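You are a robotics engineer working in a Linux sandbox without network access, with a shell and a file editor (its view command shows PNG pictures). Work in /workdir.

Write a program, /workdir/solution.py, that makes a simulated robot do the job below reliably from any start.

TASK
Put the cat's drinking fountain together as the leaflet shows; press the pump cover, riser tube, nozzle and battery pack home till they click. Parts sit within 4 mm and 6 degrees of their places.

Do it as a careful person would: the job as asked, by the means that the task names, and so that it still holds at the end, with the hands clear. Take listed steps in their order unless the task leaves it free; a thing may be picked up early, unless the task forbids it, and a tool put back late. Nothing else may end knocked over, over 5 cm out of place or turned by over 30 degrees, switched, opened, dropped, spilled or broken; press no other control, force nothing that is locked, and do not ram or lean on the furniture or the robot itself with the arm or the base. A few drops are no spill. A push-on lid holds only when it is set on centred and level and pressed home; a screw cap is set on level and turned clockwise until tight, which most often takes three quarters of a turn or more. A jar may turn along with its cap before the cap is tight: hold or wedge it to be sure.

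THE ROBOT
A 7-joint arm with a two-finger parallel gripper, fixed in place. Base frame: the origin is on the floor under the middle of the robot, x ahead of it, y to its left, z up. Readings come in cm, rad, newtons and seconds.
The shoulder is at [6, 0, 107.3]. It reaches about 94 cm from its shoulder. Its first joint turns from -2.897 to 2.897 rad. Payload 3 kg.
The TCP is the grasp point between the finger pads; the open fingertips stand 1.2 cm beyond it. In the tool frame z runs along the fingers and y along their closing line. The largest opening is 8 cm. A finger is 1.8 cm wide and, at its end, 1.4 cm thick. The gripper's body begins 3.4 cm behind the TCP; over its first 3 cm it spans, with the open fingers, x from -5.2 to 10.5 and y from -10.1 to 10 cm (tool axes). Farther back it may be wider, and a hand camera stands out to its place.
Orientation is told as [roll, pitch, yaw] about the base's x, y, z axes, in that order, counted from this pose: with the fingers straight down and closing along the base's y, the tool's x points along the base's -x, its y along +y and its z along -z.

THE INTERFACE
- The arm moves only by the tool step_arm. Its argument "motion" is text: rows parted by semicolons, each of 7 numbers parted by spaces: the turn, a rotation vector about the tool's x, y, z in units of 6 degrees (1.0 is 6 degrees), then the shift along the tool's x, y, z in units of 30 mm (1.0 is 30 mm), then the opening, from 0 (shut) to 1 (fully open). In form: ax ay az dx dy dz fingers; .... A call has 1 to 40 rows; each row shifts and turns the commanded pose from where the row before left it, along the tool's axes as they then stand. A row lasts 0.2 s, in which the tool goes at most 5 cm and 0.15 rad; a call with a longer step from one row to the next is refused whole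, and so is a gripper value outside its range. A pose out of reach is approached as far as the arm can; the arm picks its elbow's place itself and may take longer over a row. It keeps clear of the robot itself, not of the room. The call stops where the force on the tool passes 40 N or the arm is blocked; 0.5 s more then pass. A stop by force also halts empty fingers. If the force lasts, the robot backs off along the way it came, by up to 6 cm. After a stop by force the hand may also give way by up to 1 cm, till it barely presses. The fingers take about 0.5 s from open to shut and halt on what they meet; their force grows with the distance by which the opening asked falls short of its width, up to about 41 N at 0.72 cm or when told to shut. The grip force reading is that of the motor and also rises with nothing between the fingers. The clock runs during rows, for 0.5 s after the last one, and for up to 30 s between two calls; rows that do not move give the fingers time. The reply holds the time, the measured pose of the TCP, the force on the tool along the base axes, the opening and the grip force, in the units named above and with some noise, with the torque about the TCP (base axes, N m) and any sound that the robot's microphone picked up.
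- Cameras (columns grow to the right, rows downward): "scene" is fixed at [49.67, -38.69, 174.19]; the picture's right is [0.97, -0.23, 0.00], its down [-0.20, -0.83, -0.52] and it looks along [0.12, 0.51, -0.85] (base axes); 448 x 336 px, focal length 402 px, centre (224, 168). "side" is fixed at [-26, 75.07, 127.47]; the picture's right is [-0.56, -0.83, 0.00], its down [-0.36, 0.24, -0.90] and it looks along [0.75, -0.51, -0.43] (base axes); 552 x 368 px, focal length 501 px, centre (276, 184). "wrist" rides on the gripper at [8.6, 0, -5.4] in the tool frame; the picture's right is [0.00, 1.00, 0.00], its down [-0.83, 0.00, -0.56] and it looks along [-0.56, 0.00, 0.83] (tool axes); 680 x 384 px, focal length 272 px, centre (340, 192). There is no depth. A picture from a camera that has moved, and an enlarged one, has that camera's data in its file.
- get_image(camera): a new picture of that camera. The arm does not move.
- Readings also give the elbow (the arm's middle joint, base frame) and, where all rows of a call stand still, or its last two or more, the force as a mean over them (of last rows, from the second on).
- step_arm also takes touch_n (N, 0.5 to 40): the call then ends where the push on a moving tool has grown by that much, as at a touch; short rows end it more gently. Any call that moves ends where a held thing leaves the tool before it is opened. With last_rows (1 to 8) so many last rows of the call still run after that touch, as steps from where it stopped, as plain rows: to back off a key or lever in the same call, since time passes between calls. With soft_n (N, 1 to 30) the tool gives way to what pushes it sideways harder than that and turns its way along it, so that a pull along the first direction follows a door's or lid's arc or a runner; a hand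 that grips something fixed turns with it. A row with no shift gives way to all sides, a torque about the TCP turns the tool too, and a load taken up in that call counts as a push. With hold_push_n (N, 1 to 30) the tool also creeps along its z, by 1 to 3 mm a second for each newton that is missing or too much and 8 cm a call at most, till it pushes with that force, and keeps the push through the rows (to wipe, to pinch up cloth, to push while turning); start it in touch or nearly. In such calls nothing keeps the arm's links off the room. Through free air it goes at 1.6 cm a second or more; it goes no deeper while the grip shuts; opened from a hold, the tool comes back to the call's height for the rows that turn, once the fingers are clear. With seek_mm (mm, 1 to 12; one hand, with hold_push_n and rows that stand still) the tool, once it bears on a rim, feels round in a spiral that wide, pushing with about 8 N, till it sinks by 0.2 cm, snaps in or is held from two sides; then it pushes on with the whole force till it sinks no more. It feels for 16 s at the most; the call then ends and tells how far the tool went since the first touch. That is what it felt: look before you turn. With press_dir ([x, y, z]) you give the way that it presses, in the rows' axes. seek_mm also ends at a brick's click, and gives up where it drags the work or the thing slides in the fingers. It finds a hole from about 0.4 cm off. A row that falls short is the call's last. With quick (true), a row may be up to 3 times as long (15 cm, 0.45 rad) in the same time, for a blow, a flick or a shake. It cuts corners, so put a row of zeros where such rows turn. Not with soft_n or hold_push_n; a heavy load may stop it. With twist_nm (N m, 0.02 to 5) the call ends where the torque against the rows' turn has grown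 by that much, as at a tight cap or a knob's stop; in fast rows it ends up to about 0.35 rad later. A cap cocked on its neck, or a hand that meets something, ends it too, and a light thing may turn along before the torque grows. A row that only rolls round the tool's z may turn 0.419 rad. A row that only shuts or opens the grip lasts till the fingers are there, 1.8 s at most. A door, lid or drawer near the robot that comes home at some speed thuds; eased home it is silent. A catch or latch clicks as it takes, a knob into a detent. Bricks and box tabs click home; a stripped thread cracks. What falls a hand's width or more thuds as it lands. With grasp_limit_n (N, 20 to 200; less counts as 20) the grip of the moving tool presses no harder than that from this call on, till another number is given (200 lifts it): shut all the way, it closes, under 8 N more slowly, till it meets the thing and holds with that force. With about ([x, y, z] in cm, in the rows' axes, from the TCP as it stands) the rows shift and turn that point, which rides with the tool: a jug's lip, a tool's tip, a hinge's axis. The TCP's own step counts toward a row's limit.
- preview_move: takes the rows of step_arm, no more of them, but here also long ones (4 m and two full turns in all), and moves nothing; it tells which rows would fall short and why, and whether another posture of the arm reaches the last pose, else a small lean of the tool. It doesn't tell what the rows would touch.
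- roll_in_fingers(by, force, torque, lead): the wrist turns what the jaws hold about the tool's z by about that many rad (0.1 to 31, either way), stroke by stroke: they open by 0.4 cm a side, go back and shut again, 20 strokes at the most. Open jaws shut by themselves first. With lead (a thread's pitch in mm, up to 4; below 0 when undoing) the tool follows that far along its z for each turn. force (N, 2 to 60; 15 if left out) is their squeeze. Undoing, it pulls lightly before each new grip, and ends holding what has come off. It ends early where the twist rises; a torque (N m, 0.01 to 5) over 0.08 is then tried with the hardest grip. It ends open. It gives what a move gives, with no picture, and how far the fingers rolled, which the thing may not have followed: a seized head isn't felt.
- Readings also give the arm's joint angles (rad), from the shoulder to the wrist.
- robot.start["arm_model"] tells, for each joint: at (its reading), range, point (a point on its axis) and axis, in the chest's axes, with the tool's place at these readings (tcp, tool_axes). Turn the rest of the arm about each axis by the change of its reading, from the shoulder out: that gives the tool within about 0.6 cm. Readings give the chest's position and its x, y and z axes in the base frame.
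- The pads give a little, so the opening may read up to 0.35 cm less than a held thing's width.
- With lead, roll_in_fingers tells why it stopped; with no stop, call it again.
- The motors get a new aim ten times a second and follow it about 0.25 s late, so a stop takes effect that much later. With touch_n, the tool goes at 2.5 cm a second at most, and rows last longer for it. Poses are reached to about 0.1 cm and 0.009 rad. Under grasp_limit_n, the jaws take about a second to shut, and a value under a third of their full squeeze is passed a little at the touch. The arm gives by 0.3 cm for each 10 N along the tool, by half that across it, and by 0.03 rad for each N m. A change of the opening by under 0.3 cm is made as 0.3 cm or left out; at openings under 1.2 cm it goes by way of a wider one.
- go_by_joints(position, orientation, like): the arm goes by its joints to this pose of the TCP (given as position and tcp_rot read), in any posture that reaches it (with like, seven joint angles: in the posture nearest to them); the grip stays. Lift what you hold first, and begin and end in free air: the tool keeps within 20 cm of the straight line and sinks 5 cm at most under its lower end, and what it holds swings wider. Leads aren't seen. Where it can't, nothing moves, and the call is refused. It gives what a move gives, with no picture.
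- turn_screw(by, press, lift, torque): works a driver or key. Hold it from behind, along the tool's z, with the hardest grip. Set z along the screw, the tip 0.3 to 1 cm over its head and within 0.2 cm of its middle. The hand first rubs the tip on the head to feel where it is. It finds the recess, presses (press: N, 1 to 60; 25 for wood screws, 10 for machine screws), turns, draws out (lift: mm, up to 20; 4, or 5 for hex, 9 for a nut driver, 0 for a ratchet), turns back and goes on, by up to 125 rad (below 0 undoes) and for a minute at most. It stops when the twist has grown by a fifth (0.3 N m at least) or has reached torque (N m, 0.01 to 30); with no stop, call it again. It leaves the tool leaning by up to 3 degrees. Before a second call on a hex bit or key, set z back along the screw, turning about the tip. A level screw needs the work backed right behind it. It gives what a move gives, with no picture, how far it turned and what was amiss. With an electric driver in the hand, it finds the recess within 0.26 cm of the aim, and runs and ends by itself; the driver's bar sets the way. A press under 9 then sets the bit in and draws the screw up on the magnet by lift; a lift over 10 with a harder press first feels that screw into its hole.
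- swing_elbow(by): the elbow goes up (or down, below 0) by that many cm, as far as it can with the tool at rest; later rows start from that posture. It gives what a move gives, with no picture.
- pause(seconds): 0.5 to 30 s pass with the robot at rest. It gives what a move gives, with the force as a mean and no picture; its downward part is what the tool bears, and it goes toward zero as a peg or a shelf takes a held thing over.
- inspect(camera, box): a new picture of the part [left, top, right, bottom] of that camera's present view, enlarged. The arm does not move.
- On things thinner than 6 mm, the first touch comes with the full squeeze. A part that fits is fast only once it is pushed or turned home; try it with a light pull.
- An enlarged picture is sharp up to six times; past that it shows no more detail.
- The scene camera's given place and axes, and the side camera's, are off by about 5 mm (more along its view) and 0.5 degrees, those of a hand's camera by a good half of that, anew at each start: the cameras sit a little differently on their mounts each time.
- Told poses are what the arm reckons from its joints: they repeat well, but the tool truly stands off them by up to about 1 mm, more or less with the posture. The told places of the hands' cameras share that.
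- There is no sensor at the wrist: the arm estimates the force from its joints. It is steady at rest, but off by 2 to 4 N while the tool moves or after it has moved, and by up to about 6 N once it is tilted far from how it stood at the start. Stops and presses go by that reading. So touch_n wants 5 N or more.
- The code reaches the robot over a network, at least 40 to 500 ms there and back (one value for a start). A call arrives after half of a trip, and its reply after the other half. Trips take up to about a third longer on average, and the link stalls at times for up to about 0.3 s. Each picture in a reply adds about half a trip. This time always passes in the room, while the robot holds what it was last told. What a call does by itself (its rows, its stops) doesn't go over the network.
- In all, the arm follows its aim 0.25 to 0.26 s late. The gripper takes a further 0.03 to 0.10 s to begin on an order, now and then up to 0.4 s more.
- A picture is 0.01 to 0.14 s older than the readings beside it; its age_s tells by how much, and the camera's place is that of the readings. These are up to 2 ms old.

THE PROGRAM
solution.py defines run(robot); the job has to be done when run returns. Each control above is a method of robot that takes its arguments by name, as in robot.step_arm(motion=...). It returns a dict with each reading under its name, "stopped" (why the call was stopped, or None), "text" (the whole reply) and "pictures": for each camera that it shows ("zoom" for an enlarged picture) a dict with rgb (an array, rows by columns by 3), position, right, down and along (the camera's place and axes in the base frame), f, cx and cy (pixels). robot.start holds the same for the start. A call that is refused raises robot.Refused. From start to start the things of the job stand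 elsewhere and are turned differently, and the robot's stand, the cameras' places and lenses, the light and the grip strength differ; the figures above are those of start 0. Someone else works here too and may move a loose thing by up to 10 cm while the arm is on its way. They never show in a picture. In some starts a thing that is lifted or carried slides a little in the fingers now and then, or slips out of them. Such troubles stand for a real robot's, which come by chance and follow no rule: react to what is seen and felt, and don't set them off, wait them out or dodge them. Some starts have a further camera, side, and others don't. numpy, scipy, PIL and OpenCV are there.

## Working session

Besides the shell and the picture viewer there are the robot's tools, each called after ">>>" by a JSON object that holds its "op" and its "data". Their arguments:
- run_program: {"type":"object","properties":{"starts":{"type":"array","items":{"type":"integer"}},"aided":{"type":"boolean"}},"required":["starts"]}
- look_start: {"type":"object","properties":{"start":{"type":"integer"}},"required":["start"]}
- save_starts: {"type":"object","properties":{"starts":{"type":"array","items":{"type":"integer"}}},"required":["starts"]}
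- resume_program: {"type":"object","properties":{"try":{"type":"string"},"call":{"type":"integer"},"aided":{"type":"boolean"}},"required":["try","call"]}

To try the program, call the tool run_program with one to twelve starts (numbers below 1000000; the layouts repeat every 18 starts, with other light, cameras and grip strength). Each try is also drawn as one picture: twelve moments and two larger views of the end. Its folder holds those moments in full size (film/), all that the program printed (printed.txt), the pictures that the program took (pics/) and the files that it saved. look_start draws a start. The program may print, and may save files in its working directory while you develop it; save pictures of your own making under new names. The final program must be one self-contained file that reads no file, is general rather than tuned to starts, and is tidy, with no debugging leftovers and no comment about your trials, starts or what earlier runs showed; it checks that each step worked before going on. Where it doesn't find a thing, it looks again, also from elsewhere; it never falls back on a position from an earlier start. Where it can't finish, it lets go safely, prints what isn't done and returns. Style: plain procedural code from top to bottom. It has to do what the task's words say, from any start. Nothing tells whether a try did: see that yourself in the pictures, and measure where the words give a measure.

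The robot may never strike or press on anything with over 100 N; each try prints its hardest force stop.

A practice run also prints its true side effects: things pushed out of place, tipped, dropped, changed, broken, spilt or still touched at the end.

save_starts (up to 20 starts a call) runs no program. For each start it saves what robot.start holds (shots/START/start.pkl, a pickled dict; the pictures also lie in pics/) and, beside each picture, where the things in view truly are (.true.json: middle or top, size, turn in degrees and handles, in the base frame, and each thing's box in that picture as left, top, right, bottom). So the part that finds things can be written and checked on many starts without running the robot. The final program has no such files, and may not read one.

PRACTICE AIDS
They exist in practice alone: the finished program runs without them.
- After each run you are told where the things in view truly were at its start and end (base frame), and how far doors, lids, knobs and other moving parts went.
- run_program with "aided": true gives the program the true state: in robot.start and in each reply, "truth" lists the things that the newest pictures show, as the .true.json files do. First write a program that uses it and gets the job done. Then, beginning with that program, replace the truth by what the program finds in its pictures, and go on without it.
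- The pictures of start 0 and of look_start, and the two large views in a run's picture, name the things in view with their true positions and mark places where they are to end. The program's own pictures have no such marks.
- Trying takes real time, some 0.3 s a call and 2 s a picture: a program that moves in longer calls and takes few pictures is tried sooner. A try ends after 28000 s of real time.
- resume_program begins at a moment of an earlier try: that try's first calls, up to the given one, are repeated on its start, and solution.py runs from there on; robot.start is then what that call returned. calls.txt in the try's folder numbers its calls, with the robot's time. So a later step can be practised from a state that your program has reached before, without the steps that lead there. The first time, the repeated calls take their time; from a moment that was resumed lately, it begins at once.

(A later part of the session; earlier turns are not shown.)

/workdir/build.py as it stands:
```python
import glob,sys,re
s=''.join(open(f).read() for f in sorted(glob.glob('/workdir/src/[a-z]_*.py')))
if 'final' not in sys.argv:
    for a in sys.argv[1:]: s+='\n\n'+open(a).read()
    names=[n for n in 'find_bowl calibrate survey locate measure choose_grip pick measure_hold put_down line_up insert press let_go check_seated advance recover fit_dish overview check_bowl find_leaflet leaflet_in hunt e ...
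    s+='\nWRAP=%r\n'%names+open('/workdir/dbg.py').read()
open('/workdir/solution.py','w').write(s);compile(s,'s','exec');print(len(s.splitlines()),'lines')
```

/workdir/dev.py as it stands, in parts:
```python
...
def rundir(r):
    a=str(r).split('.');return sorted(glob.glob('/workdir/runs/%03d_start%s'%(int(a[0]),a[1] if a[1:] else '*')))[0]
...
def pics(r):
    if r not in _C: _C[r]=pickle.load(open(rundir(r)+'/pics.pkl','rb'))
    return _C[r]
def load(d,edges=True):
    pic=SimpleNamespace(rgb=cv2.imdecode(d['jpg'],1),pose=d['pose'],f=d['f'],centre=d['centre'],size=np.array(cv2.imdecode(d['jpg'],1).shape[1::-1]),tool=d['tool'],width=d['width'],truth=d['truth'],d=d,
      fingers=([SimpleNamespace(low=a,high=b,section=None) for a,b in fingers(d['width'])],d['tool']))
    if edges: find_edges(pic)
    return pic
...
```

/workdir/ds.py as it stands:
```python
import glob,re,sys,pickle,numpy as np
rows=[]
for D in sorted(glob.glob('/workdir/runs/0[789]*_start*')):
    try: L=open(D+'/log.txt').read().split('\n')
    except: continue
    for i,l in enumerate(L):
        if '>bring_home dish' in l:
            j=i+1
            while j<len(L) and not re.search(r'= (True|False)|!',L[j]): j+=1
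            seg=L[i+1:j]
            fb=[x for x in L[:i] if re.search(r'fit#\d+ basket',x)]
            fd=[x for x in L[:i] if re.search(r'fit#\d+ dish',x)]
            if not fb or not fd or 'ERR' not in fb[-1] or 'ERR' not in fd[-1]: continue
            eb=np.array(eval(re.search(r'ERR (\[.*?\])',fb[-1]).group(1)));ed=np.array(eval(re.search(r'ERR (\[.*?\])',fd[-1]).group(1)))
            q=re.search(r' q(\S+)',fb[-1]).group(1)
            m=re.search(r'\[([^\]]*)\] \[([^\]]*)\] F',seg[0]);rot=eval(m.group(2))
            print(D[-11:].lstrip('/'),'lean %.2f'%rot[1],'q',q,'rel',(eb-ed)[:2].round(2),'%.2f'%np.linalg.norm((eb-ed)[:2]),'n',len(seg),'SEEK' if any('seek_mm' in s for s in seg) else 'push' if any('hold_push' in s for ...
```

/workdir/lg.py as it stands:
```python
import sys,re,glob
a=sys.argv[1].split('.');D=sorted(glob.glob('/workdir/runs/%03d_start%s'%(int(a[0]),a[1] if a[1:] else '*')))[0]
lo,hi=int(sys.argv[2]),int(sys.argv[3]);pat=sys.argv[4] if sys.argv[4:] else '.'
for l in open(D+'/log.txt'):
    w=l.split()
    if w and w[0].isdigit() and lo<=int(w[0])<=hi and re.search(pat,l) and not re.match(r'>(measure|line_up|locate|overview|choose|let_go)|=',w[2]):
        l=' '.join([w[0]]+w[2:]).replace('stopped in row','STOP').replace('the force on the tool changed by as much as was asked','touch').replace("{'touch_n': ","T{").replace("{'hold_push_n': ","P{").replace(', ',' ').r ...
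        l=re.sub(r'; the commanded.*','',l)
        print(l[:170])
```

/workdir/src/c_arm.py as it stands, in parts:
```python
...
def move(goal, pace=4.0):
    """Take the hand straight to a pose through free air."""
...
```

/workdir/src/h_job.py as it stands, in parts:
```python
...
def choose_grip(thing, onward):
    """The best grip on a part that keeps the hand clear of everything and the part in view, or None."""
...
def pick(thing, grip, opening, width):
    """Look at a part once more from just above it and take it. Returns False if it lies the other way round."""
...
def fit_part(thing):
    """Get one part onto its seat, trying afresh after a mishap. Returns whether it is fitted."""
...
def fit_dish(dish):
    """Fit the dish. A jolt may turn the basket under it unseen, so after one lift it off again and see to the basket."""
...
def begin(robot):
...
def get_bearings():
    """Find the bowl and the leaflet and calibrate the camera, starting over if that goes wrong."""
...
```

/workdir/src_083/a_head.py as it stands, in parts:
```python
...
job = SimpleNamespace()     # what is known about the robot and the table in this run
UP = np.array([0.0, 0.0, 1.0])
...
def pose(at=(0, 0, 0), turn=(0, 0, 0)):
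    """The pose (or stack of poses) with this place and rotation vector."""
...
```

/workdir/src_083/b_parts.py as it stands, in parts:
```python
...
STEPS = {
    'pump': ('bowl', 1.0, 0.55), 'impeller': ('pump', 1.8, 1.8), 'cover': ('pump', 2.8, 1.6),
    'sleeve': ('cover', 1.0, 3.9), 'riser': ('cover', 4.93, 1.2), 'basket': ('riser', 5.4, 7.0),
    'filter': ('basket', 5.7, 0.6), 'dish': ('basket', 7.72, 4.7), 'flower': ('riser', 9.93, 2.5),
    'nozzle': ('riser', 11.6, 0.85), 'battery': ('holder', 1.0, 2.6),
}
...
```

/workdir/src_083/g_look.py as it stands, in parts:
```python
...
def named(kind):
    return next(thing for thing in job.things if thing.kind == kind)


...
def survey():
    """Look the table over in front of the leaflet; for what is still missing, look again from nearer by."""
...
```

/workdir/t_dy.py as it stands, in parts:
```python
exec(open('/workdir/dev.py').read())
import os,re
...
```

```bash
cd /workdir && cat > x_jd.py <<'EOF'
_let_go=let_go;_SS=dict(done=False)
def let_go():
    k=job.held.kind;_let_go()
    if k=='dish' and not _SS['done']: _SS['done']=True;job.jolted=True
def run(robot):
    begin(robot);get_bearings();survey()
    parts=[t for t in job.things if t.kind in STEPS]
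    for thing in parts[:9]:
        if not fit_part(thing): return
    b=named('basket');keep=b.pose;x=named('bowl').pose[0,3]
    angle=0.25 if x<15 else 0 if x<28.7 else -0.25 if x<40 else 0.13 if x<58 else 0 if x<65 else -0.6
    if angle:
        pick(b,*(choose_grip(b,True) or choose_grip(b,False)))
        move(keep@pose(turn=angle*UP)@inv(keep)@job.aim,0.5);let_go();b.pose=keep
    print('turned',angle,'result',fit_dish(named('dish')))
EOF
python3 build.py x_jd.py
```

```text
1865 lines
```

>>> {"op": "run_program", "data": {"starts": [75,76,78,79,80,81], "aided": true}}

```text
start 75: the program ran to its end; ended at 679 s after 509 calls; force stops 0; side effects: none; picture: runs/089_start75/film.png
truly, at the start (base frame, cm): cat fountain bowl middle [31.6, 54.0, 78.2], turned 2.0 degrees; fountain pump middle [-4.7, 36.8, 75.3], turned 93.0 degrees; impeller middle [12.3, 35.4, 75.3], turned -34.0 degrees; foam sleeve middle [13.7, 46.9, 75.7], turned 86.0 degrees; filter basket middle [-0.9, 61.1, 75.7], turned -178.0 degrees; carbon filter middle [28.8, 69.3, 74.8], turned 75.0 degrees; carbon filter middle [37.7, 36.7, 74.8], turned -70.0 degrees; carbon filter middle [54.9, 39.7, 74.8], turned -51.0 degrees; steel drinking dish middle [62.6, 61.9, 75.1], turned 93.0 degrees; flower spout middle [65.0, 38.5, 74.8], turned -121.0 degrees; pump cover middle [21.3, 37.8, 75.6], turned 46.0 degrees; riser tube middle [-15.4, 43.6, 74.9], turned 44.0 degrees; nozzle middle [45.8, 57.0, 74.8], turned -88.0 degrees; battery pack middle [48.2, 42.6, 75.0], turned 91.0 degrees; small drying block middle [4.5, 42.8, 74.8], turned 0.0 degrees
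truly, at the end (base frame, cm): cat fountain bowl middle [31.4, 54.5, 78.2], turned 4.0 degrees; fountain pump middle [29.5, 54.3, 76.3], turned 46.0 degrees; impeller middle [29.5, 54.3, 77.1], turned -69.0 degrees; foam sleeve middle [29.7, 54.3, 76.7], turned 68.0 degrees; filter basket middle [29.5, 54.2, 81.1], turned 123.0 degrees; carbon filter middle [29.3, 58.7, 80.5], turned 48.0 degrees; carbon filter middle [33.6, 52.2, 80.5], turned -172.0 degrees; carbon filter middle [25.8, 51.7, 80.5], turned -35.0 degrees; steel drinking dish middle [29.4, 54.3, 82.8], turned 127.0 degrees; flower spout middle [65.0, 38.5, 74.8], turned -121.0 degrees; pump cover middle [29.5, 54.3, 78.4], turned 43.0 degrees; riser tube middle [29.5, 54.3, 82.7], turned 73.0 degrees; nozzle middle [45.8, 57.0, 74.8], turned -88.0 degrees; battery pack middle [48.2, 42.6, 75.0], turned 91.0 degrees; small drying block middle [4.5, 42.8, 74.8], turned 0.0 degrees; fountain leaflet middle [29.2, 86.5, 87.3], turned 4.0 degrees
The dish: its seat is not where it was.
The dish was jolted: looking at the basket again.
turned -0.25 result True
calls 509 pics 104 cpu 67 t 678.2

start 76: the program ran to its end; ended at 697 s after 551 calls; force stops 1, the hardest at 40 N; side effects: none; picture: runs/089_start76/film.png
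truly, at the start (base frame, cm): cat fountain bowl middle [11.3, 58.8, 78.2], turned 7.0 degrees; fountain pump middle [41.1, 52.0, 75.3], turned 2.0 degrees; impeller middle [30.5, 48.8, 75.3], turned -179.0 degrees; foam sleeve middle [21.7, 43.3, 75.7], turned -109.0 degrees; filter basket middle [-13.4, 61.8, 75.7], turned 123.0 degrees; carbon filter middle [36.9, 67.4, 74.8], turned -93.0 degrees; carbon filter middle [40.8, 45.9, 74.8], turned 17.0 degrees; carbon filter middle [65.5, 45.2, 74.8], turned 106.0 degrees; steel drinking dish middle [58.1, 65.8, 75.1], turned 4.0 degrees; flower spout middle [50.3, 40.8, 74.8], turned -78.0 degrees; pump cover middle [-6.6, 38.6, 75.6], turned -18.0 degrees; riser tube middle [7.0, 37.6, 74.9], turned 151.0 degrees; nozzle middle [42.1, 35.5, 74.8], turned -9.0 degrees; battery pack middle [71.2, 59.1, 75.0], turned 87.0 degrees
truly, at the end (base frame, cm): cat fountain bowl middle [11.9, 59.0, 78.2], turned 4.0 degrees; fountain pump middle [10.3, 59.0, 76.8], turned 42.0 degrees; impeller middle [10.2, 58.9, 77.6], turned -175.0 degrees; foam sleeve middle [10.2, 58.9, 76.7], turned -101.0 degrees; filter basket middle [10.0, 59.0, 81.4], turned 126.0 degrees; carbon filter middle [9.6, 63.4, 80.8], turned -56.0 degrees; carbon filter middle [14.1, 57.2, 80.9], turned 113.0 degrees; carbon filter middle [6.3, 56.3, 80.7], turned -66.0 degrees; steel drinking dish middle [10.0, 59.0, 82.8], turned 20.0 degrees; flower spout middle [50.3, 40.8, 74.8], turned -78.0 degrees; pump cover middle [10.2, 59.0, 78.9], turned -52.0 degrees; riser tube middle [9.9, 58.9, 83.1], turned 57.0 degrees; nozzle middle [42.1, 35.5, 74.8], turned -9.0 degrees; battery pack middle [71.2, 59.1, 75.0], turned 87.0 degrees; small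 drying block middle [4.5, 42.8, 74.8], turned 0.0 degrees; fountain leaflet middle [25.2, 84.3, 87.3], turned -2.0 degrees
The riser: the hand met something on its way down.
The dish was jolted: looking at the basket again.
turned 0.25 result True
calls 551 pics 112 cpu 80 t 696.6

start 78: the program ran to its end; ended at 832 s after 615 calls; force stops 1, the hardest at 78 N; side effects: none; picture: runs/089_start78/film.png
truly, at the start (base frame, cm): cat fountain bowl middle [26.0, 50.1, 78.2], turned -175.0 degrees; fountain pump middle [30.6, 33.8, 75.3], turned 39.0 degrees; impeller middle [-1.2, 55.0, 75.3], turned -53.0 degrees; foam sleeve middle [-0.6, 45.6, 75.7], turned 16.0 degrees; filter basket middle [-6.9, 73.5, 75.7], turned -168.0 degrees; carbon filter middle [45.3, 56.3, 74.8], turned -16.0 degrees; carbon filter middle [49.7, 32.2, 74.8], turned 164.0 degrees; carbon filter middle [41.9, 47.6, 74.8], turned -25.0 degrees; steel drinking dish middle [69.9, 51.7, 75.1], turned -103.0 degrees; flower spout middle [60.6, 33.5, 74.8], turned -132.0 degrees; pump cover middle [-15.4, 43.0, 75.6], turned 74.0 degrees; riser tube middle [8.8, 60.6, 74.9], turned -119.0 degrees; nozzle middle [54.2, 61.4, 74.8], turned -123.0 degrees; battery pack middle [39.9, 35.2, 75.0], turned 104.0 degrees
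truly, at the end (base frame, cm): cat fountain bowl middle [25.7, 49.5, 78.2], turned 177.0 degrees; fountain pump middle [27.6, 49.3, 76.3], turned -27.0 degrees; impeller middle [27.6, 49.3, 77.1], turned -100.0 degrees; foam sleeve middle [27.4, 49.3, 76.7], turned -32.0 degrees; filter basket middle [27.6, 49.2, 81.1], turned 178.0 degrees; carbon filter middle [31.5, 51.3, 80.5], turned 171.0 degrees; steel drinking dish middle [27.6, 49.1, 82.8], turned -56.0 degrees; flower spout middle [60.6, 33.5, 74.8], turned -132.0 degrees; pump cover middle [27.6, 49.3, 78.5], turned 6.0 degrees; riser tube middle [27.6, 49.3, 82.7], turned 52.0 degrees; nozzle middle [54.2, 61.4, 74.8], turned -123.0 degrees; battery pack middle [39.9, 35.2, 75.0], turned 104.0 degrees; small drying block middle [4.5, 37.8, 74.8], turned 0.0 degrees; fountain leaflet middle [30.1, 80.2, 87.3], turned 3.0 degrees
The pump: it slipped out of the fingers.
The sleeve: the hand met something on its way down.
The dish was jolted: looking at the basket again.
turned 0 result True
calls 615 pics 133 cpu 97 t 832.0

start 79: the program ran to its end; ended at 616 s after 494 calls; force stops 0; side effects: none; picture: runs/089_start79/film.png
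truly, at the start (base frame, cm): cat fountain bowl middle [55.2, 36.5, 78.2], turned 177.0 degrees; fountain pump middle [35.7, 52.1, 75.3], turned -17.0 degrees; impeller middle [38.1, 46.3, 75.3], turned 147.0 degrees; foam sleeve middle [32.3, 64.7, 75.7], turned -22.0 degrees; filter basket middle [60.8, 58.0, 75.7], turned 174.0 degrees; carbon filter middle [39.4, 13.4, 74.8], turned 3.0 degrees; carbon filter middle [39.4, 22.8, 74.8], turned -109.0 degrees; carbon filter middle [46.8, 13.3, 74.8], turned -22.0 degrees; steel drinking dish middle [68.9, -1.7, 75.1], turned -129.0 degrees; flower spout middle [56.1, 20.6, 74.8], turned 69.0 degrees; pump cover middle [37.2, 32.0, 75.6], turned -166.0 degrees; riser tube middle [44.0, 53.1, 74.9], turned 67.0 degrees; nozzle middle [71.4, 26.0, 74.8], turned -59.0 degrees; battery pack middle [52.0, -6.8, 75.0], turned 94.0 degrees
truly, at the end (base frame, cm): cat fountain bowl middle [55.0, 36.4, 78.2], turned 178.0 degrees; fountain pump middle [56.7, 36.3, 76.3], turned -23.0 degrees; impeller middle [56.7, 36.2, 77.1], turned 156.0 degrees; foam sleeve middle [56.8, 36.4, 76.7], turned -53.0 degrees; filter basket middle [56.7, 36.2, 81.1], turned -179.0 degrees; carbon filter middle [56.7, 31.8, 80.5], turned -41.0 degrees; carbon filter middle [60.5, 38.4, 80.5], turned -131.0 degrees; carbon filter middle [52.8, 38.5, 80.5], turned 130.0 degrees; steel drinking dish middle [56.7, 36.1, 82.8], turned -93.0 degrees; flower spout middle [56.1, 20.6, 74.8], turned 69.0 degrees; pump cover middle [56.7, 36.3, 78.4], turned -157.0 degrees; riser tube middle [56.7, 36.2, 82.7], turned 128.0 degrees; nozzle middle [71.4, 26.0, 74.8], turned -59.0 degrees; battery pack middle [52.0, -6.8, 75.0], turned 94.0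 degrees; fountain leaflet middle [87.1, 43.2, 87.3], turned -87.0 degrees; small drying block middle [42.8, 60.5, 74.8], turned -90.0 degrees
The dish was jolted: looking at the basket again.
turned 0.13 result True
calls 494 pics 100 cpu 56 t 615.9

start 80: the program ran to its end; ended at 680 s after 496 calls; force stops 0; side effects: none; picture: runs/089_start80/film.png
truly, at the start (base frame, cm): cat fountain bowl middle [72.6, 22.7, 78.2], turned 179.0 degrees; fountain pump middle [61.7, 39.2, 75.3], turned 68.0 degrees; impeller middle [55.0, 33.8, 75.3], turned -166.0 degrees; foam sleeve middle [44.7, 57.7, 75.7], turned -77.0 degrees; filter basket middle [61.1, 63.9, 75.7], turned -74.0 degrees; carbon filter middle [77.7, 4.3, 74.8], turned -19.0 degrees; carbon filter middle [66.2, 8.5, 74.8], turned 121.0 degrees; carbon filter middle [59.9, -7.2, 74.8], turned 77.0 degrees; steel drinking dish middle [84.2, -12.5, 75.1], turned -97.0 degrees; flower spout middle [53.5, 11.4, 74.8], turned 0.0 degrees; pump cover middle [57.0, 23.1, 75.6], turned 151.0 degrees; riser tube middle [77.8, 36.6, 74.9], turned -175.0 degrees; nozzle middle [61.4, -18.7, 74.8], turned -39.0 degrees; battery pack middle [54.1, 2.3, 75.0], turned -71.0 degrees; small drying block middle [52.8, 50.5, 74.8], turned -90.0 degrees
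truly, at the end (base frame, cm): cat fountain bowl middle [72.6, 22.7, 78.2], turned 179.0 degrees; fountain pump middle [74.3, 22.7, 76.3], turned 56.0 degrees; impeller middle [74.3, 22.7, 77.1], turned -177.0 degrees; foam sleeve middle [74.4, 22.7, 76.7], turned -120.0 degrees; filter basket middle [74.3, 22.7, 81.1], turned -82.0 degrees; carbon filter middle [78.7, 23.3, 80.5], turned 98.0 degrees; carbon filter middle [71.5, 26.3, 80.5], turned -144.0 degrees; steel drinking dish middle [74.3, 22.7, 82.8], turned -67.0 degrees; flower spout middle [53.5, 11.4, 74.8], turned 0.0 degrees; pump cover middle [74.3, 22.7, 78.4], turned 139.0 degrees; riser tube middle [74.3, 22.7, 82.7], turned -90.0 degrees; nozzle middle [61.4, -18.7, 74.8], turned -39.0 degrees; battery pack middle [54.1, 2.3, 75.0], turned -71.0 degrees; fountain leaflet middle [96.6, 31.4, 87.3], turned -87.0 degrees
The dish: it slipped out of the fingers.
The dish was jolted: looking at the basket again.
The dish: there is no free spot on the table.
While getting clear: there is no free spot on the table.
turned -0.6 result True
calls 496 pics 101 cpu 82 t 679.5

start 81: the program ran to its end; ended at 703 s after 571 calls; force stops 1, the hardest at 57 N; side effects: none; picture: runs/089_start81/film.png
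truly, at the start (base frame, cm): cat fountain bowl middle [58.9, -26.9, 78.2], turned -93.0 degrees; fountain pump middle [32.6, -14.1, 75.3], turned 125.0 degrees; impeller middle [29.2, 0.7, 75.3], turned 50.0 degrees; foam sleeve middle [42.1, 10.2, 75.7], turned 150.0 degrees; filter basket middle [60.1, -2.8, 75.7], turned -159.0 degrees; carbon filter middle [33.2, -38.6, 74.8], turned -101.0 degrees; carbon filter middle [32.0, -28.1, 74.8], turned -143.0 degrees; carbon filter middle [36.4, -58.9, 74.8], turned 70.0 degrees; steel drinking dish middle [61.7, -52.0, 75.1], turned -86.0 degrees; flower spout middle [32.0, -48.9, 74.8], turned -166.0 degrees; pump cover middle [43.9, -14.0, 75.6], turned 93.0 degrees; riser tube middle [40.6, 19.9, 74.9], turned 57.0 degrees; nozzle middle [44.7, -34.8, 74.8], turned -144.0 degrees; battery pack middle [41.5, -45.1, 75.0], turned -9.0 degrees
truly, at the end (base frame, cm): cat fountain bowl middle [59.4, -26.7, 78.2], turned -86.0 degrees; fountain pump middle [59.3, -25.0, 76.3], turned 156.0 degrees; impeller middle [59.2, -24.9, 77.1], turned 53.0 degrees; foam sleeve middle [59.3, -25.0, 76.7], turned 123.0 degrees; filter basket middle [59.3, -25.1, 81.1], turned 146.0 degrees; carbon filter middle [57.2, -21.1, 80.6], turned -104.0 degrees; carbon filter middle [56.9, -28.8, 80.6], turned 136.0 degrees; carbon filter middle [63.7, -25.4, 80.5], turned 127.0 degrees; steel drinking dish middle [59.3, -25.1, 82.8], turned -132.0 degrees; flower spout middle [32.0, -48.9, 74.8], turned -166.0 degrees; pump cover middle [59.3, -25.0, 78.4], turned 86.0 degrees; riser tube middle [59.3, -25.0, 82.7], turned -52.0 degrees; nozzle middle [44.7, -34.8, 74.8], turned -144.0 degrees; battery pack middle [41.5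, -45.1, 75.0], turned -9.0 degrees; fountain leaflet middle [83.0, -29.0, 87.3], turned -89.0 degrees; small drying block middle [37.8, 0.5, 74.8], turned -90.0 degrees
The dish was jolted: looking at the basket again.
turned 0 result True
calls 571 pics 124 cpu 68 t 703.1
```

```bash
cd /workdir && cp solution_084.py solution.py && for D in runs/089_*; do grep -H "passed its limit" $D/log.txt | cut -c1-250 | sed 's/stopped in row/STOP/; s/the force on the tool passed its limit//; s/(the readings are from after.*//; s/runs.//; s/.log.txt//'; done; python3 ds.py | grep "089_"
```

```text
089_start76: 472  601.2   step 1 {'grasp_limit_n': 200} [9.85, 58.72, 83.75] [0.0, 0.005, 1.422] F [5.2, -0.6, -1.9] w 2.89 32.9  STOP 1:  at 40 N 
089_start78: 551  738.5   step 1 {'grasp_limit_n': 20} [27.41, 50.34, 83.58] [0.009, -0.003, 2.436] F [-0.1, -0.7, -0.9] w 2.89 17.5  STOP 1:  at 78 N 
089_start81: 566  698.8     step 10 {'hold_push_n': 10, 'seek_mm': 3} [59.42, -25.21, 83.58] [-0.002, -0.009, -0.565] F [0.5, -1.7, -0.7] w 2.94 28.2  STOP 9:  at 57 N (the readings are fro
089_start75 lean -0.45 q 0.40 rel [-0.02  0.01] 0.02 n 3   True
089_start75 lean -0.01 q 0.51 rel [-0.06 -0.01] 0.06 n 3   True
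089_start76 lean -0.45 q 0.42 rel [0.01 0.1 ] 0.10 n 4   True
089_start76 lean -0.00 q 0.41 rel [0.13 0.1 ] 0.16 n 6 SEEK  True
089_start78 lean -0.45 q 0.59 rel [-0.08  0.03] 0.09 n 4   True
089_start78 lean -0.00 q 0.64 rel [-0.02  0.03] 0.04 n 5 SEEK  True
089_start79 lean 0.00 q 0.54 rel [0.04 0.04] 0.06 n 3   True
089_start79 lean -0.00 q 0.53 rel [-0.11  0.18] 0.21 n 5 SEEK  True
089_start80 lean -0.15 q 0.52 rel [-0.05  0.04] 0.06 n 3   True
089_start81 lean -0.15 q 0.52 rel [-0.02  0.  ] 0.02 n 3   True
089_start81 lean 0.00 q 0.53 rel [ 0.12 -0.15] 0.19 n 5 SEEK LIMIT True
```

```bash
cd /workdir && cat > tz.py <<'EOF'
exec(open('/workdir/dev.py').read())
P=pickle.load(open(rundir(sys.argv[1])+'/pics.pkl','rb'));last={}
for i,d in enumerate(P):
    if d['call']<int(sys.argv[2]): continue
    t={x['name']:x for x in d.get('truth') or []}
    s={k.split()[-1]:(*t[k]['centre'],t[k]['yaw']) for k in('cat fountain bowl','filter basket','riser tube','steel drinking dish') if k in t}
    ch={k:v for k,v in s.items() if last.get(k)!=v};last.update(s)
    if ch: print(i,d['call'],d['where'][-40:],d['held'],str(ch).replace("'",'').replace(', ',' '))
EOF
python3 tz.py 89.76 440; python3 lg.py 89.76 466 551 | grep -v "^[0-9]* >confirm" | cut -c1-150
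```

```text
92 442 fit_dish/advance/pick/measure None {bowl: (11.3 58.8 78.2 7.0) basket: (9.5 58.7 81.1 141.0) tube: (9.5 58.7 82.7 68.0) dish: (58.1 65.8 75.1 4.0)}
93 453 dish/advance/insert/line_up/measure_hold dish {dish: (9.5 58.8 88.9 11.0)}
94 463 fit_dish/advance/check_seated None {tube: (9.5 58.6 82.7 68.0) dish: (9.5 58.7 82.8 7.0)}
96 476 fit_dish/measure_hold dish {bowl: (11.9 59.0 78.2 4.0) basket: (10.0 58.8 81.4 140.0) tube: (9.9 58.7 83.1 59.0) dish: (9.9 58.8 89.7 6.0)}
97 480 fit_dish/put_down/measure_hold dish {dish: (23.7 42.6 78.1 -9.0)}
98 490 fit_dish/check_bowl/overview None {dish: (23.7 42.5 75.1 -8.0)}
105 518 fit_dish/advance/check_seated None {basket: (10.0 58.7 81.4 125.0) tube: (9.9 58.7 83.1 56.0)}
110 539 dish/advance/insert/line_up/measure_hold dish {dish: (10.1 58.8 89.0 26.0)}
111 551 fit_dish/advance/check_seated None {basket: (10.0 59.0 81.4 126.0) tube: (9.9 58.9 83.1 57.0) dish: (10.0 59.0 82.8 20.0)}
466 step 1 [9.59 58.77 88.86] [0.007 0.0 1.433] F [-0.5 -0.8 -1.2] w 4.48 0.0 Q 1.9 0.4 -0.4 2.1 0.2 0.7 -0.1
467 fit#95 dish q0.76 d [-0.01 -0.04 0 ] [ 0 0 0.] ERR [0.02 0.04 -0.02] tilt 0.0/0
468 step 1 [9.7 58.68 86.82] [0.002 0.005 1.422] F [0.5 -1.5 -0.3] w 4.48 0.1 Q 1.8 0.4 -0.3 2.1 0.2 0.7 -0.1
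469 step 5 T{7} [9.56 58.73 84.56] [0.002 0.005 1.424] F [1.0 -2.6 -1.2] w 4.48 0.0 Q 1.9 0.5 -0.3 2.1 0.3 0.6 -0.1
470 step 6 T{7} [9.62 58.73 83.82] [0.002 0.005 1.424] F [1.9 -2.0 -1.8] w 4.48 0.2 Q 1.8 0.5 -0.3 2.1 0.3 0.6 -0.1
471 step 1 {'grasp_limit_n': 20} [9.62 58.73 83.82] [0.002 0.005 1.424] F [2.3 -1.9 -1.9] w 2.89 19.9 Q 1.8 0.5 -0.3 2.1 0.3 0.6 -0.1
472 step 1 {'grasp_limit_n': 200} [9.85 58.72 83.75] [0.0 0.005 1.422] F [5.2 -0.6 -1.9] w 2.89 32.9 STOP 1: the force on the tool passed its limit at
473 step 3 [9.62 58.72 86.26] [0.002 0.007 1.424] F [1.3 -0.9 -4.6] w 2.89 32.5 Q 1.9 0.4 -0.3 2.1 0.2 0.7 -0.1
474 step 1 [9.87 58.7 86.35] [0.002 0.005 1.424] F [0.0 -1.0 -4.5] w 2.89 32.8 Q 1.9 0.4 -0.3 2.1 0.2 0.7 -0.1
475 step 2 [9.85 58.72 90.35] [0.002 0.005 1.424] F [-0.1 -0.4 -4.8] w 2.89 33.0 Q 1.9 0.4 -0.4 2.1 0.2 0.7 -0.1
476 fit#96 dish q0.80 d [-0.11 0 -0.28] [ 0 -0.7 0 ] ERR [-0.07 0.05 -0.02] tilt 0.8/0
476 >put_down
478 step 6 [23.7 42.39 90.22] [-0.004 0.015 1.181] F [-1.2 -2.7 -3.0] w 2.89 32.8 Q 1.7 0.0 -0.5 2.5 0.0 0.6 -0.0
479 step 23 T{8} [23.7 42.47 78.74] [-0.002 0.016 1.173] F [-0.3 -3.2 -2.1] w 2.89 33.1 Q 1.6 0.4 -0.4 2.5 0.4 0.3 -0.3
480 fit#97 dish q0.79 d [ 0 0 -0.] [0 0 0.] ERR [-0.0 0.0 -0.02] tilt 0.3/0
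481 step 5 T{6} [23.68 42.48 76.7] [-0.002 0.016 1.175] F [1.0 -3.0 -1.9] w 2.89 33.1 Q 1.6 0.4 -0.3 2.5 0.5 0.3 -0.3
482 step 9 T{6} [23.72 42.55 75.7] [0.0 0.016 1.175] F [0.5 -2.2 -1.7] w 2.89 32.4 STOP 9: touch
483 step 2 T{6} [23.65 42.39 75.68] [0.0 0.014 1.176] F [0.1 -1.6 -3.0] w 2.89 32.6 STOP 2: touch
484 step 1 [23.76 42.45 75.69] [0.0 0.014 1.176] F [-0.2 -2.3 -3.1] w 4.2 0.0 Q 1.5 0.5 -0.3 2.5 0.5 0.3 -0.4
485 step 3 [23.66 42.45 78.16] [0.0 0.014 1.176] F [0.8 -1.6 -4.4] w 4.2 0.1 Q 1.6 0.4 -0.3 2.5 0.4 0.3 -0.3
486 step 2 [23.64 42.48 82.09] [0.0 0.014 1.176] F [0.6 -1.0 -1.9] w 4.2 0.0 Q 1.7 0.3 -0.4 2.5 0.3 0.4 -0.2
486 >check_bowl
488 step 2 [23.66 42.45 89.06] [0.0 0.014 1.176] F [0.0 -1.9 -4.1] w 8.0 0.0 Q 1.7 0.1 -0.5 2.5 0.1 0.6 -0.1
489 step 8 [9.65 58.72 107.26] [-0.003 0.452 1.515] F [0.3 -1.4 -1.4] w 8.0 0.0 Q 1.8 0.5 -0.4 1.4 0.1 1.7 -0.1
490 fit#98 bowl q0.68 d [0.6 0.22 0 ] [0 0 -0.] ERR [-0.03 0.07 -0.04] tilt 0.0/0
490 fit#98 bowl q0.58 d [0.6 0.21 0 ] [0 0 0.] ERR [-0.03 0.06 -0.04] tilt 0.0/0
492 step 13 [5.27 58.81 93.48] [0.003 -0.002 0.002] F [0.8 -2.0 -1.2] w 8.0 0.1 Q 2.1 0.3 -0.6 2.1 0.2 0.8 1.4
495 step 12 [9.89 54.07 93.48] [0.002 0.0 1.504] F [-1.3 0.5 -2.7] w 8.0 0.0 Q 1.9 0.2 -0.4 2.2 0.1 0.7 -0.1
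498 step 14 [14.93 59.4 93.49] [0.002 0.0 -3.082] F [0.1 -0.8 -2.4] w 8.0 0.1 Q 1.6 0.3 -0.2 2.0 0.1 0.8 -1.9
499 fit#101 bowl q0.57 d [0.04 0.04 0 ] [ 0 0 -0.] ERR [0.0 0.1 -0.04] tilt 0.0/0
501 step 14 [9.63 59.64 104.2] [-0.004 0.448 1.506] F [2.6 -1.7 -4.2] w 8.0 0.1 Q 1.8 0.5 -0.4 1.4 0.2 1.7 -0.1
503 fit#103 basket q0.47 d [ 0.61 0.19 0 ] [0 0 0.] ERR [0.12 0.28 -0.34] tilt 0.0/2
503 fit#103 basket q0.48 d [-0.14 -0.12 0 ] [ 0 0 2.6] ERR [-0.01 0.16 -0.34] tilt 0.0/2
503 >advance basket
503 grip True None
504 grip False ([9.99 58.96 83.16 -0.0 -0.0 0.0 -0.07] (3.7 2.2))
504 >pick basket
505 step 4 [9.98 58.95 90.06] [0.0 0.002 1.43] F [-0.3 -2.4 1.0] w 3.7 0.1 Q 1.9 0.4 -0.4 2.1 0.2 0.7 -0.1
506 step 1 [10.01 58.95 88.19] [-0.002 0.002 1.43] F [0.3 -2.0 0.2] w 3.7 0.1 Q 1.9 0.4 -0.4 2.1 0.2 0.7 -0.1
507 fit#104 basket q0.37 d [0.03 0.21 0 ] [ 0 0 -0.] ERR [0.02 0.37 -0.34] tilt 0.0/2
507 fit#104 basket q0.44 d [-0.04 -0.28 0 ] [0 0 -0.2] ERR [-0.02 0.1 -0.34] tilt 0.0/2
508 step 1 [10.02 58.88 86.19] [0.002 0.002 1.396] F [-0.1 -2.2 0.7] w 3.7 0.0 Q 1.9 0.5 -0.4 2.1 0.3 0.7 -0.1
509 step 5 T{7} [9.99 58.84 83.97] [0.0 0.0 1.398] F [0.0 -1.7 -0.1] w 3.7 0.0 Q 1.9 0.5 -0.4 2.1 0.3 0.6 -0.1
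510 step 6 T{7} [9.98 58.93 83.48] [0.0 -0.001 1.398] F [-0.4 -3.3 3.8] w 3.7 0.1 Q 1.9 0.5 -0.4 2.1 0.3 0.6 -0.1
511 step 1 {'grasp_limit_n': 20} [9.98 58.9 83.49] [0.002 -0.009 1.398] F [-0.2 -1.9 3.2] w 2.17 19.0 Q 1.9 0.5 -0.4 2.1 0.3 0.6 -0.1
512 step 1 {'grasp_limit_n': 200} [9.96 58.94 83.49] [-0.002 -0.004 1.398] F [-0.1 -3.1 3.5] w 2.15 32.0 Q 1.9 0.5 -0.4 2.1 0.3 0.6 -0.1
512 >bring_home basket
513 step 3 T{6} [10.02 58.88 83.49] [0.003 -0.007 1.124] F [0.9 -1.7 -0.2] w 2.15 32.7 Q 1.9 0.5 -0.4 2.1 0.4 0.6 0.1
513 >work_down
514 step 1 [10.03 58.87 83.47] [0.003 -0.007 1.124] F [0.7 -2.4 -0.7] w 3.44 0.0 Q 1.9 0.5 -0.4 2.1 0.4 0.6 0.1
515 step 3 [10.09 58.87 85.97] [0.003 -0.007 1.124] F [-1.5 -2.0 -1.3] w 3.44 0.0 Q 2.0 0.5 -0.5 2.1 0.3 0.7 0.1
516 step 2 [10.04 58.87 90.07] [0.003 -0.007 1.124] F [0.3 -2.3 -2.8] w 3.44 0.0 Q 2.0 0.4 -0.5 2.1 0.3 0.7 0.2
516 >check_seated basket
517 step 1 [10.01 58.87 89.99] [0.001 -0.007 1.124] F [0.5 -1.9 -2.2] w 8.0 0.1 Q 2.0 0.4 -0.5 2.1 0.3 0.7 0.2
518 fit#105 basket q0.52 d [ 0.11 -0.04 0.27] [ 1.2 -1.7 1. ] ERR [0.0 0.11 -0.07] tilt 2.1/2
518 fit#105 basket q0.42 d [-0.03 0.01 0 ] [0 0 0.1] ERR [0.02 0.15 -0.34] tilt 0.0/2
520 step 6 [24.27 43.49 98.3] [-0.001 0.449 1.176] F [-0.1 -0.6 -3.1] w 8.0 0.0 Q 1.8 0.2 -0.7 2.1 0.1 1.4 -0.1
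522 fit#107 dish q0.89 d [-0.17 -0.17 0 ] [0 0 0.] ERR [-0.02 0.08 -0.04] tilt 0.0/0
522 >advance dish
523 grip True ([23.68 42.58 75.96 0.0 0.0 -0.0 -0.13] (4.5 3.0))
524 step 6 [10.07 58.9 90.95] [-0.003 0.007 1.382] F [1.4 -3.0 -2.7] w 8.0 0.1 Q 2.0 0.4 -0.5 2.1 0.2 0.8 -0.0
525 fit#108 basket q0.41 d [ 0.02 -0.04 0 ] [0 0 1.4] ERR [0.04 0.11 -0.34] tilt 0.0/2
525 fit#108 basket q0.41 d [ 0.03 -0.04 0 ] [ 0 0 1.4] ERR [0.05 0.11 -0.34] tilt 0.0/2
525 >pick dish
526 step 6 [23.8 42.53 89.7] [0.0 0.0 1.047] F [1.1 -1.1 -2.6] w 4.5 0.0 Q 1.8 0.1 -0.6 2.5 0.1 0.6 0.1
527 step 3 [23.77 42.57 81.04] [0.0 0.0 1.049] F [0.4 -2.1 -1.6] w 4.5 0.0 Q 1.8 0.3 -0.5 2.5 0.5 0.4 -0.2
528 fit#109 dish q0.84 d [-0.02 -0.03 0 ] [ 0 0 -0.] ERR [-0.03 0.05 -0.04] tilt 0.0/0
529 step 1 [23.76 42.62 79.05] [0.0 0.0 1.049] F [1.0 -1.8 -2.0] w 4.5 0.0 Q 1.7 0.4 -0.4 2.5 0.5 0.3 -0.2
530 step 5 T{7} [23.71 42.55 76.88] [0.0 0.0 1.049] F [0.0 -2.1 -1.2] w 4.5 0.0 Q 1.6 0.5 -0.4 2.5 0.6 0.3 -0.3
531 step 6 T{7} [23.71 42.54 76.08] [-0.002 0.0 1.049] F [0.1 -1.9 -1.3] w 4.5 0.0 Q 1.6 0.5 -0.4 2.4 0.6 0.3 -0.3
532 step 1 {'grasp_limit_n': 20} [23.7 42.54 76.07] [0.0 0.0 1.049] F [0.0 -1.7 -1.3] w 2.94 20.5 Q 1.6 0.5 -0.4 2.4 0.6 0.3 -0.3
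533 step 1 {'grasp_limit_n': 200} [23.7 42.54 76.07] [0.0 0.0 1.049] F [0.2 -2.2 -1.3] w 2.94 33.3 Q 1.6 0.5 -0.4 2.4 0.6 0.3 -0.3
534 step 3 [23.72 42.48 78.51] [0.0 0.0 1.049] F [-0.1 -1.8 -4.8] w 2.94 32.8 Q 1.7 0.4 -0.4 2.5 0.5 0.3 -0.3
534 >insert dish
536 step 3 [23.72 42.54 90.53] [0.0 0.001 1.049] F [0.1 -0.2 -4.8] w 2.94 33.0 Q 1.9 0.0 -0.7 2.5 0.0 0.6 0.1
537 step 6 [10.09 58.84 90.54] [0.0 -0.002 1.651] F [0.8 -1.5 -5.0] w 2.94 32.6 Q 1.9 0.4 -0.5 2.1 0.2 0.7 -0.3
538 step 2 T{8} [10.06 58.83 89.94] [0.0 0.0 1.649] F [0.9 -1.2 -3.7] w 2.94 33.2 Q 1.9 0.4 -0.5 2.1 0.2 0.7 -0.3
539 fit#110 dish q0.79 d [0.07 0 0.06] [0 -0.1 0 ] ERR [-0.08 0.01 -0.08] tilt 0.3/0
540 step 1 [10.17 58.87 89.32] [0.0 -0.002 1.649] F [0.1 -0.1 -3.8] w 2.94 32.7 Q 1.9 0.4 -0.4 2.1 0.3 0.7 -0.3
540 >bring_home dish
541 step 20 T{6} [10.02 58.98 88.85] [0.0 -0.002 1.649] F [1.5 -0.1 -1.7] w 2.94 32.9 STOP 5: touch
542 step 18 T{6} [10.09 58.84 85.44] [-0.002 0.007 1.649] F [0.9 -1.4 -2.6] w 2.94 33.2 Q 1.9 0.5 -0.4 2.1 0.3 0.7 -0.4
543 step 2 T{6} [10.1 58.88 85.13] [-0.002 0.007 1.649] F [0.6 -1.1 -2.6] w 2.94 32.7 Q 1.9 0.5 -0.4 2.1 0.3 0.7 -0.4
544 step 7 T{6} [10.05 58.99 85.12] [-0.002 0.007 1.651] F [0.6 -1.8 -1.1] w 2.94 32.8 STOP 4: touch
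545 step 7 T{6} [10.08 58.91 85.1] [-0.002 0.007 1.649] F [-0.6 -1.5 -1.7] w 2.94 32.8 STOP 4: touch
546 step 10 P{10 'seek_mm': 3} [9.98 59.05 83.78] [0.0 -0.01 1.653] F [0.4 -1.5 -1.1] w 2.89 30.4 STOP 10: it sank and bears again or is held from two
547 step 1 [9.98 59.06 83.78] [0.0 -0.01 1.653] F [0.3 -1.0 -1.8] w 4.18 0.0 Q 1.9 0.5 -0.4 2.1 0.3 0.6 -0.4
548 step 3 [9.97 59.12 86.28] [0.0 -0.012 1.653] F [0.5 -1.2 -3.5] w 4.18 0.1 Q 1.9 0.5 -0.4 2.1 0.3 0.7 -0.4
549 step 2 [9.98 59.07 90.29] [0.0 -0.011 1.651] F [1.3 -0.9 -2.9] w 4.18 0.1 Q 1.9 0.4 -0.4 2.1 0.2 0.7 -0.3
549 >check_seated dish
550 step 1 [9.98 59.08 90.3] [0.0 -0.012 1.651] F [1.3 -0.8 -2.8] w 7.98 0.1 Q 1.9 0.4 -0.4 2.1 0.2 0.7 -0.3
551 fit#111 dish q0.85 d [ 0.05 0.1 -0.03] [ 0.2 -0.1 0 ] ERR [-0.02 0.09 -0.05] tilt 0.2/0
551 fit#111 dish q0.81 d [ 0.01 0 0 ] [ 0 0 0.] ERR [-0.02 0.09 -0.02] tilt 0.0/0
```

```bash
cd /workdir && python3 tz.py 89.81 440; python3 lg.py 89.81 535 571 | cut -c1-150
```

```text
96 440 advance/insert/line_up/measure_hold filter {bowl: (58.9 -26.9 78.2 -93.0) basket: (59.0 -25.2 81.1 147.0) tube: (59.0 -25.2 82.7 -64.0) dish: (61.7 -52.0 75.1 -86.0)}
103 472 dish/advance/insert/line_up/measure_hold dish {dish: (59.1 -25.3 89.0 -74.0)}
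104 474 dish/advance/insert/line_up/measure_hold dish {dish: (59.1 -25.3 88.3 -74.0)}
106 485 fit_dish/advance/check_seated None {dish: (59.0 -25.3 82.8 -74.0)}
108 497 fit_dish/measure_hold dish {bowl: (59.3 -26.8 78.2 -93.0) basket: (59.2 -25.1 81.1 138.0) tube: (59.3 -25.1 82.7 -66.0) dish: (59.0 -25.2 89.8 -77.0)}
109 501 fit_dish/put_down/measure_hold dish {dish: (39.9 -15.4 78.1 -130.0)}
110 511 fit_dish/check_bowl/overview None {dish: (39.9 -15.4 75.1 -130.0)}
117 539 fit_dish/advance/check_seated None {bowl: (59.3 -26.9 78.2 -93.0) basket: (59.2 -25.1 81.1 147.0)}
122 560 dish/advance/insert/line_up/measure_hold dish {dish: (59.3 -25.3 89.0 -133.0)}
123 571 fit_dish/advance/check_seated None {bowl: (59.4 -26.7 78.2 -86.0) basket: (59.3 -25.1 81.1 146.0) tube: (59.3 -25.0 82.7 -52.0) dish: (59.3 -25.1 82.8 -132.0)}
535 step 1 [59.14 -25.27 83.15] [-0.002 0.0 -0.307] F [-0.8 -0.6 0.7] w 3.4 0.1 Q -0.8 0.5 0.3 2.1 -0.3 0.6 0.1
536 step 3 [59.17 -25.2 85.63] [-0.002 0.0 -0.307] F [0.2 -3.0 1.2] w 3.4 0.2 Q -0.8 0.5 0.4 2.1 -0.3 0.6 0.0
537 step 2 [59.19 -25.19 89.59] [-0.002 0.0 -0.307] F [-1.0 -1.8 0.2] w 3.4 0.2 Q -0.8 0.4 0.4 2.1 -0.2 0.7 0.0
537 >check_seated basket
538 step 1 [59.2 -25.21 89.67] [-0.002 0.0 -0.307] F [-0.8 -2.7 0.6] w 7.95 0.0 Q -0.8 0.4 0.4 2.1 -0.2 0.7 0.0
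539 fit#117 basket q0.58 d [-0.04 -0.04 0.01] [ 0 0.4 -0.4] ERR [-0.08 -0.11 0.02] tilt 0.4/0
539 fit#117 basket q0.50 d [ 0 -0.01 0 ] [ 0 0 -2.4] ERR [-0.09 -0.12 0.02] tilt 0.0/0
539 >confirm dish
541 step 6 [40.42 -15.7 97.99] [-0.002 0.445 -0.429] F [0.9 -1.5 0.2] w 7.95 0.0 Q -0.8 -0.1 0.4 2.4 0.0 1.3 -0.0
543 fit#119 dish q0.88 d [ 0.13 -0.18 0 ] [ 0 0 -0.] ERR [-0.17 -0.08 0.02] tilt 0.0/0
543 >advance dish
544 grip True ([39.73 -15.48 76.02 -0.0 0.0 0.0 -0.09] (4.5 3.0))
545 step 6 [59.18 -25.26 90.85] [-0.004 0.009 -0.567] F [-1.1 -1.7 0.1] w 7.95 0.0 Q -0.8 0.4 0.4 2.1 -0.2 0.8 0.3
546 fit#120 basket q0.53 d [ 0.1 -0.03 0 ] [0 0 2.] ERR [0.01 -0.14 0.02] tilt 0.0/0
546 >pick dish
547 step 6 [39.79 -15.54 89.58] [-0.002 -0.005 -0.523] F [-1.1 -2.5 0.5] w 4.46 0.1 Q -0.8 -0.2 0.4 2.8 0.2 0.5 -0.0
548 step 3 [39.87 -15.56 80.91] [-0.005 0.002 -0.522] F [-0.2 -3.7 0.6] w 4.46 0.0 Q -0.8 0.1 0.3 2.8 -0.2 0.2 0.3
549 fit#121 dish q0.85 d [-0.03 0.04 0 ] [ 0 0 -0.] ERR [-0.2 -0.03 0.02] tilt 0.0/0
550 step 1 [39.83 -15.49 78.89] [-0.003 0.002 -0.524] F [-1.8 -2.2 0.5] w 4.46 0.1 Q -0.8 0.2 0.3 2.8 -0.4 0.2 0.4
551 step 5 T{7} [39.82 -15.42 76.74] [-0.003 0.002 -0.524] F [0.9 -1.4 0.8] w 4.46 0.1 Q -0.7 0.3 0.2 2.7 -0.5 0.1 0.5
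552 step 6 T{7} [39.82 -15.44 75.95] [-0.003 0.002 -0.524] F [-0.8 -1.4 0.4] w 4.46 0.0 Q -0.7 0.3 0.1 2.7 -0.5 0.1 0.5
553 step 1 {'grasp_limit_n': 20} [39.81 -15.44 75.96] [0.002 -0.002 -0.522] F [-0.5 -1.5 0.4] w 2.94 16.1 Q -0.7 0.3 0.1 2.7 -0.5 0.1 0.5
554 step 1 {'grasp_limit_n': 200} [39.8 -15.44 75.95] [0.0 -0.002 -0.522] F [-0.6 -1.8 0.4] w 2.94 28.7 Q -0.7 0.3 0.1 2.7 -0.5 0.1 0.5
555 step 3 [39.72 -15.49 78.5] [0.002 -0.003 -0.522] F [1.8 -2.8 0.7] w 2.94 28.7 Q -0.8 0.2 0.3 2.8 -0.4 0.1 0.4
555 >insert dish
557 step 3 [39.71 -15.39 90.37] [0.0 -0.002 -0.522] F [1.0 -3.1 -1.5] w 2.94 28.5 Q -0.9 -0.2 0.5 2.8 0.2 0.5 -0.1
558 step 6 [59.34 -25.31 90.29] [0.001 -0.002 -0.573] F [-0.6 -1.7 -0.5] w 2.94 27.7 Q -0.9 0.4 0.5 2.1 -0.3 0.7 0.3
559 step 1 T{8} [59.31 -25.28 89.88] [0.001 -0.002 -0.573] F [-1.2 -1.9 0.9] w 2.94 27.5 Q -0.9 0.4 0.5 2.1 -0.3 0.7 0.3
560 fit#122 dish q0.82 d [ 0.07 -0.01 0.02] [0 0 0.] ERR [-0.11 0.01 0.02] tilt 0.0/0
561 step 1 [59.44 -25.28 89.23] [0.002 0.0 -0.566] F [-0.6 -1.2 -1.7] w 2.94 27.8 Q -0.9 0.4 0.5 2.1 -0.3 0.7 0.3
561 >bring_home dish
562 step 20 T{6} [59.44 -25.27 85.16] [0.002 0.0 -0.566] F [-1.1 -1.5 -0.7] w 2.94 28.1 Q -0.9 0.5 0.4 2.1 -0.3 0.7 0.3
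563 step 2 T{6} [59.33 -25.35 84.87] [0.002 0.0 -0.566] F [1.5 -0.2 -0.6] w 2.94 28.6 Q -0.9 0.5 0.4 2.1 -0.3 0.6 0.3
564 step 7 T{6} [59.34 -25.34 84.73] [0.002 0.0 -0.566] F [-1.7 -2.0 1.8] w 2.94 27.7 STOP 4: touch
565 step 5 T{6} [59.33 -25.33 84.69] [0.0 0.0 -0.566] F [-1.4 -1.0 0.5] w 2.9 26.6 STOP 3: touch
566 step 10 P{10 'seek_mm': 3} [59.42 -25.21 83.58] [-0.002 -0.009 -0.565] F [0.5 -1.7 -0.7] w 2.94 28.2 STOP 9: the force on the tool passed its limi
567 step 1 [59.41 -25.2 83.61] [0.0 -0.009 -0.565] F [-1.0 -2.7 0.9] w 4.22 0.1 Q -0.9 0.5 0.4 2.1 -0.4 0.6 0.4
568 step 3 [59.45 -25.18 86.13] [0.0 -0.009 -0.564] F [-1.2 -2.3 0.4] w 4.22 0.1 Q -0.9 0.5 0.4 2.1 -0.3 0.7 0.3
569 step 2 [59.4 -25.24 90.05] [0.0 -0.007 -0.565] F [1.0 -2.3 -1.8] w 4.22 0.1 Q -0.9 0.4 0.5 2.1 -0.3 0.7 0.3
569 >check_seated dish
570 step 1 [59.43 -25.24 90.07] [0.0 -0.009 -0.565] F [0.9 -2.4 -1.9] w 7.99 0.0 Q -0.9 0.4 0.5 2.1 -0.3 0.7 0.3
571 fit#123 dish q0.84 d [-0.1 0.06 -0.03] [-0.1 0 0 ] ERR [-0.14 -0.02 0.0] tilt 0.1/0
571 fit#123 dish q0.78 d [0 0 -0.] [0 0 0.] ERR [-0.14 -0.02 0.04] tilt 0.0/0
```

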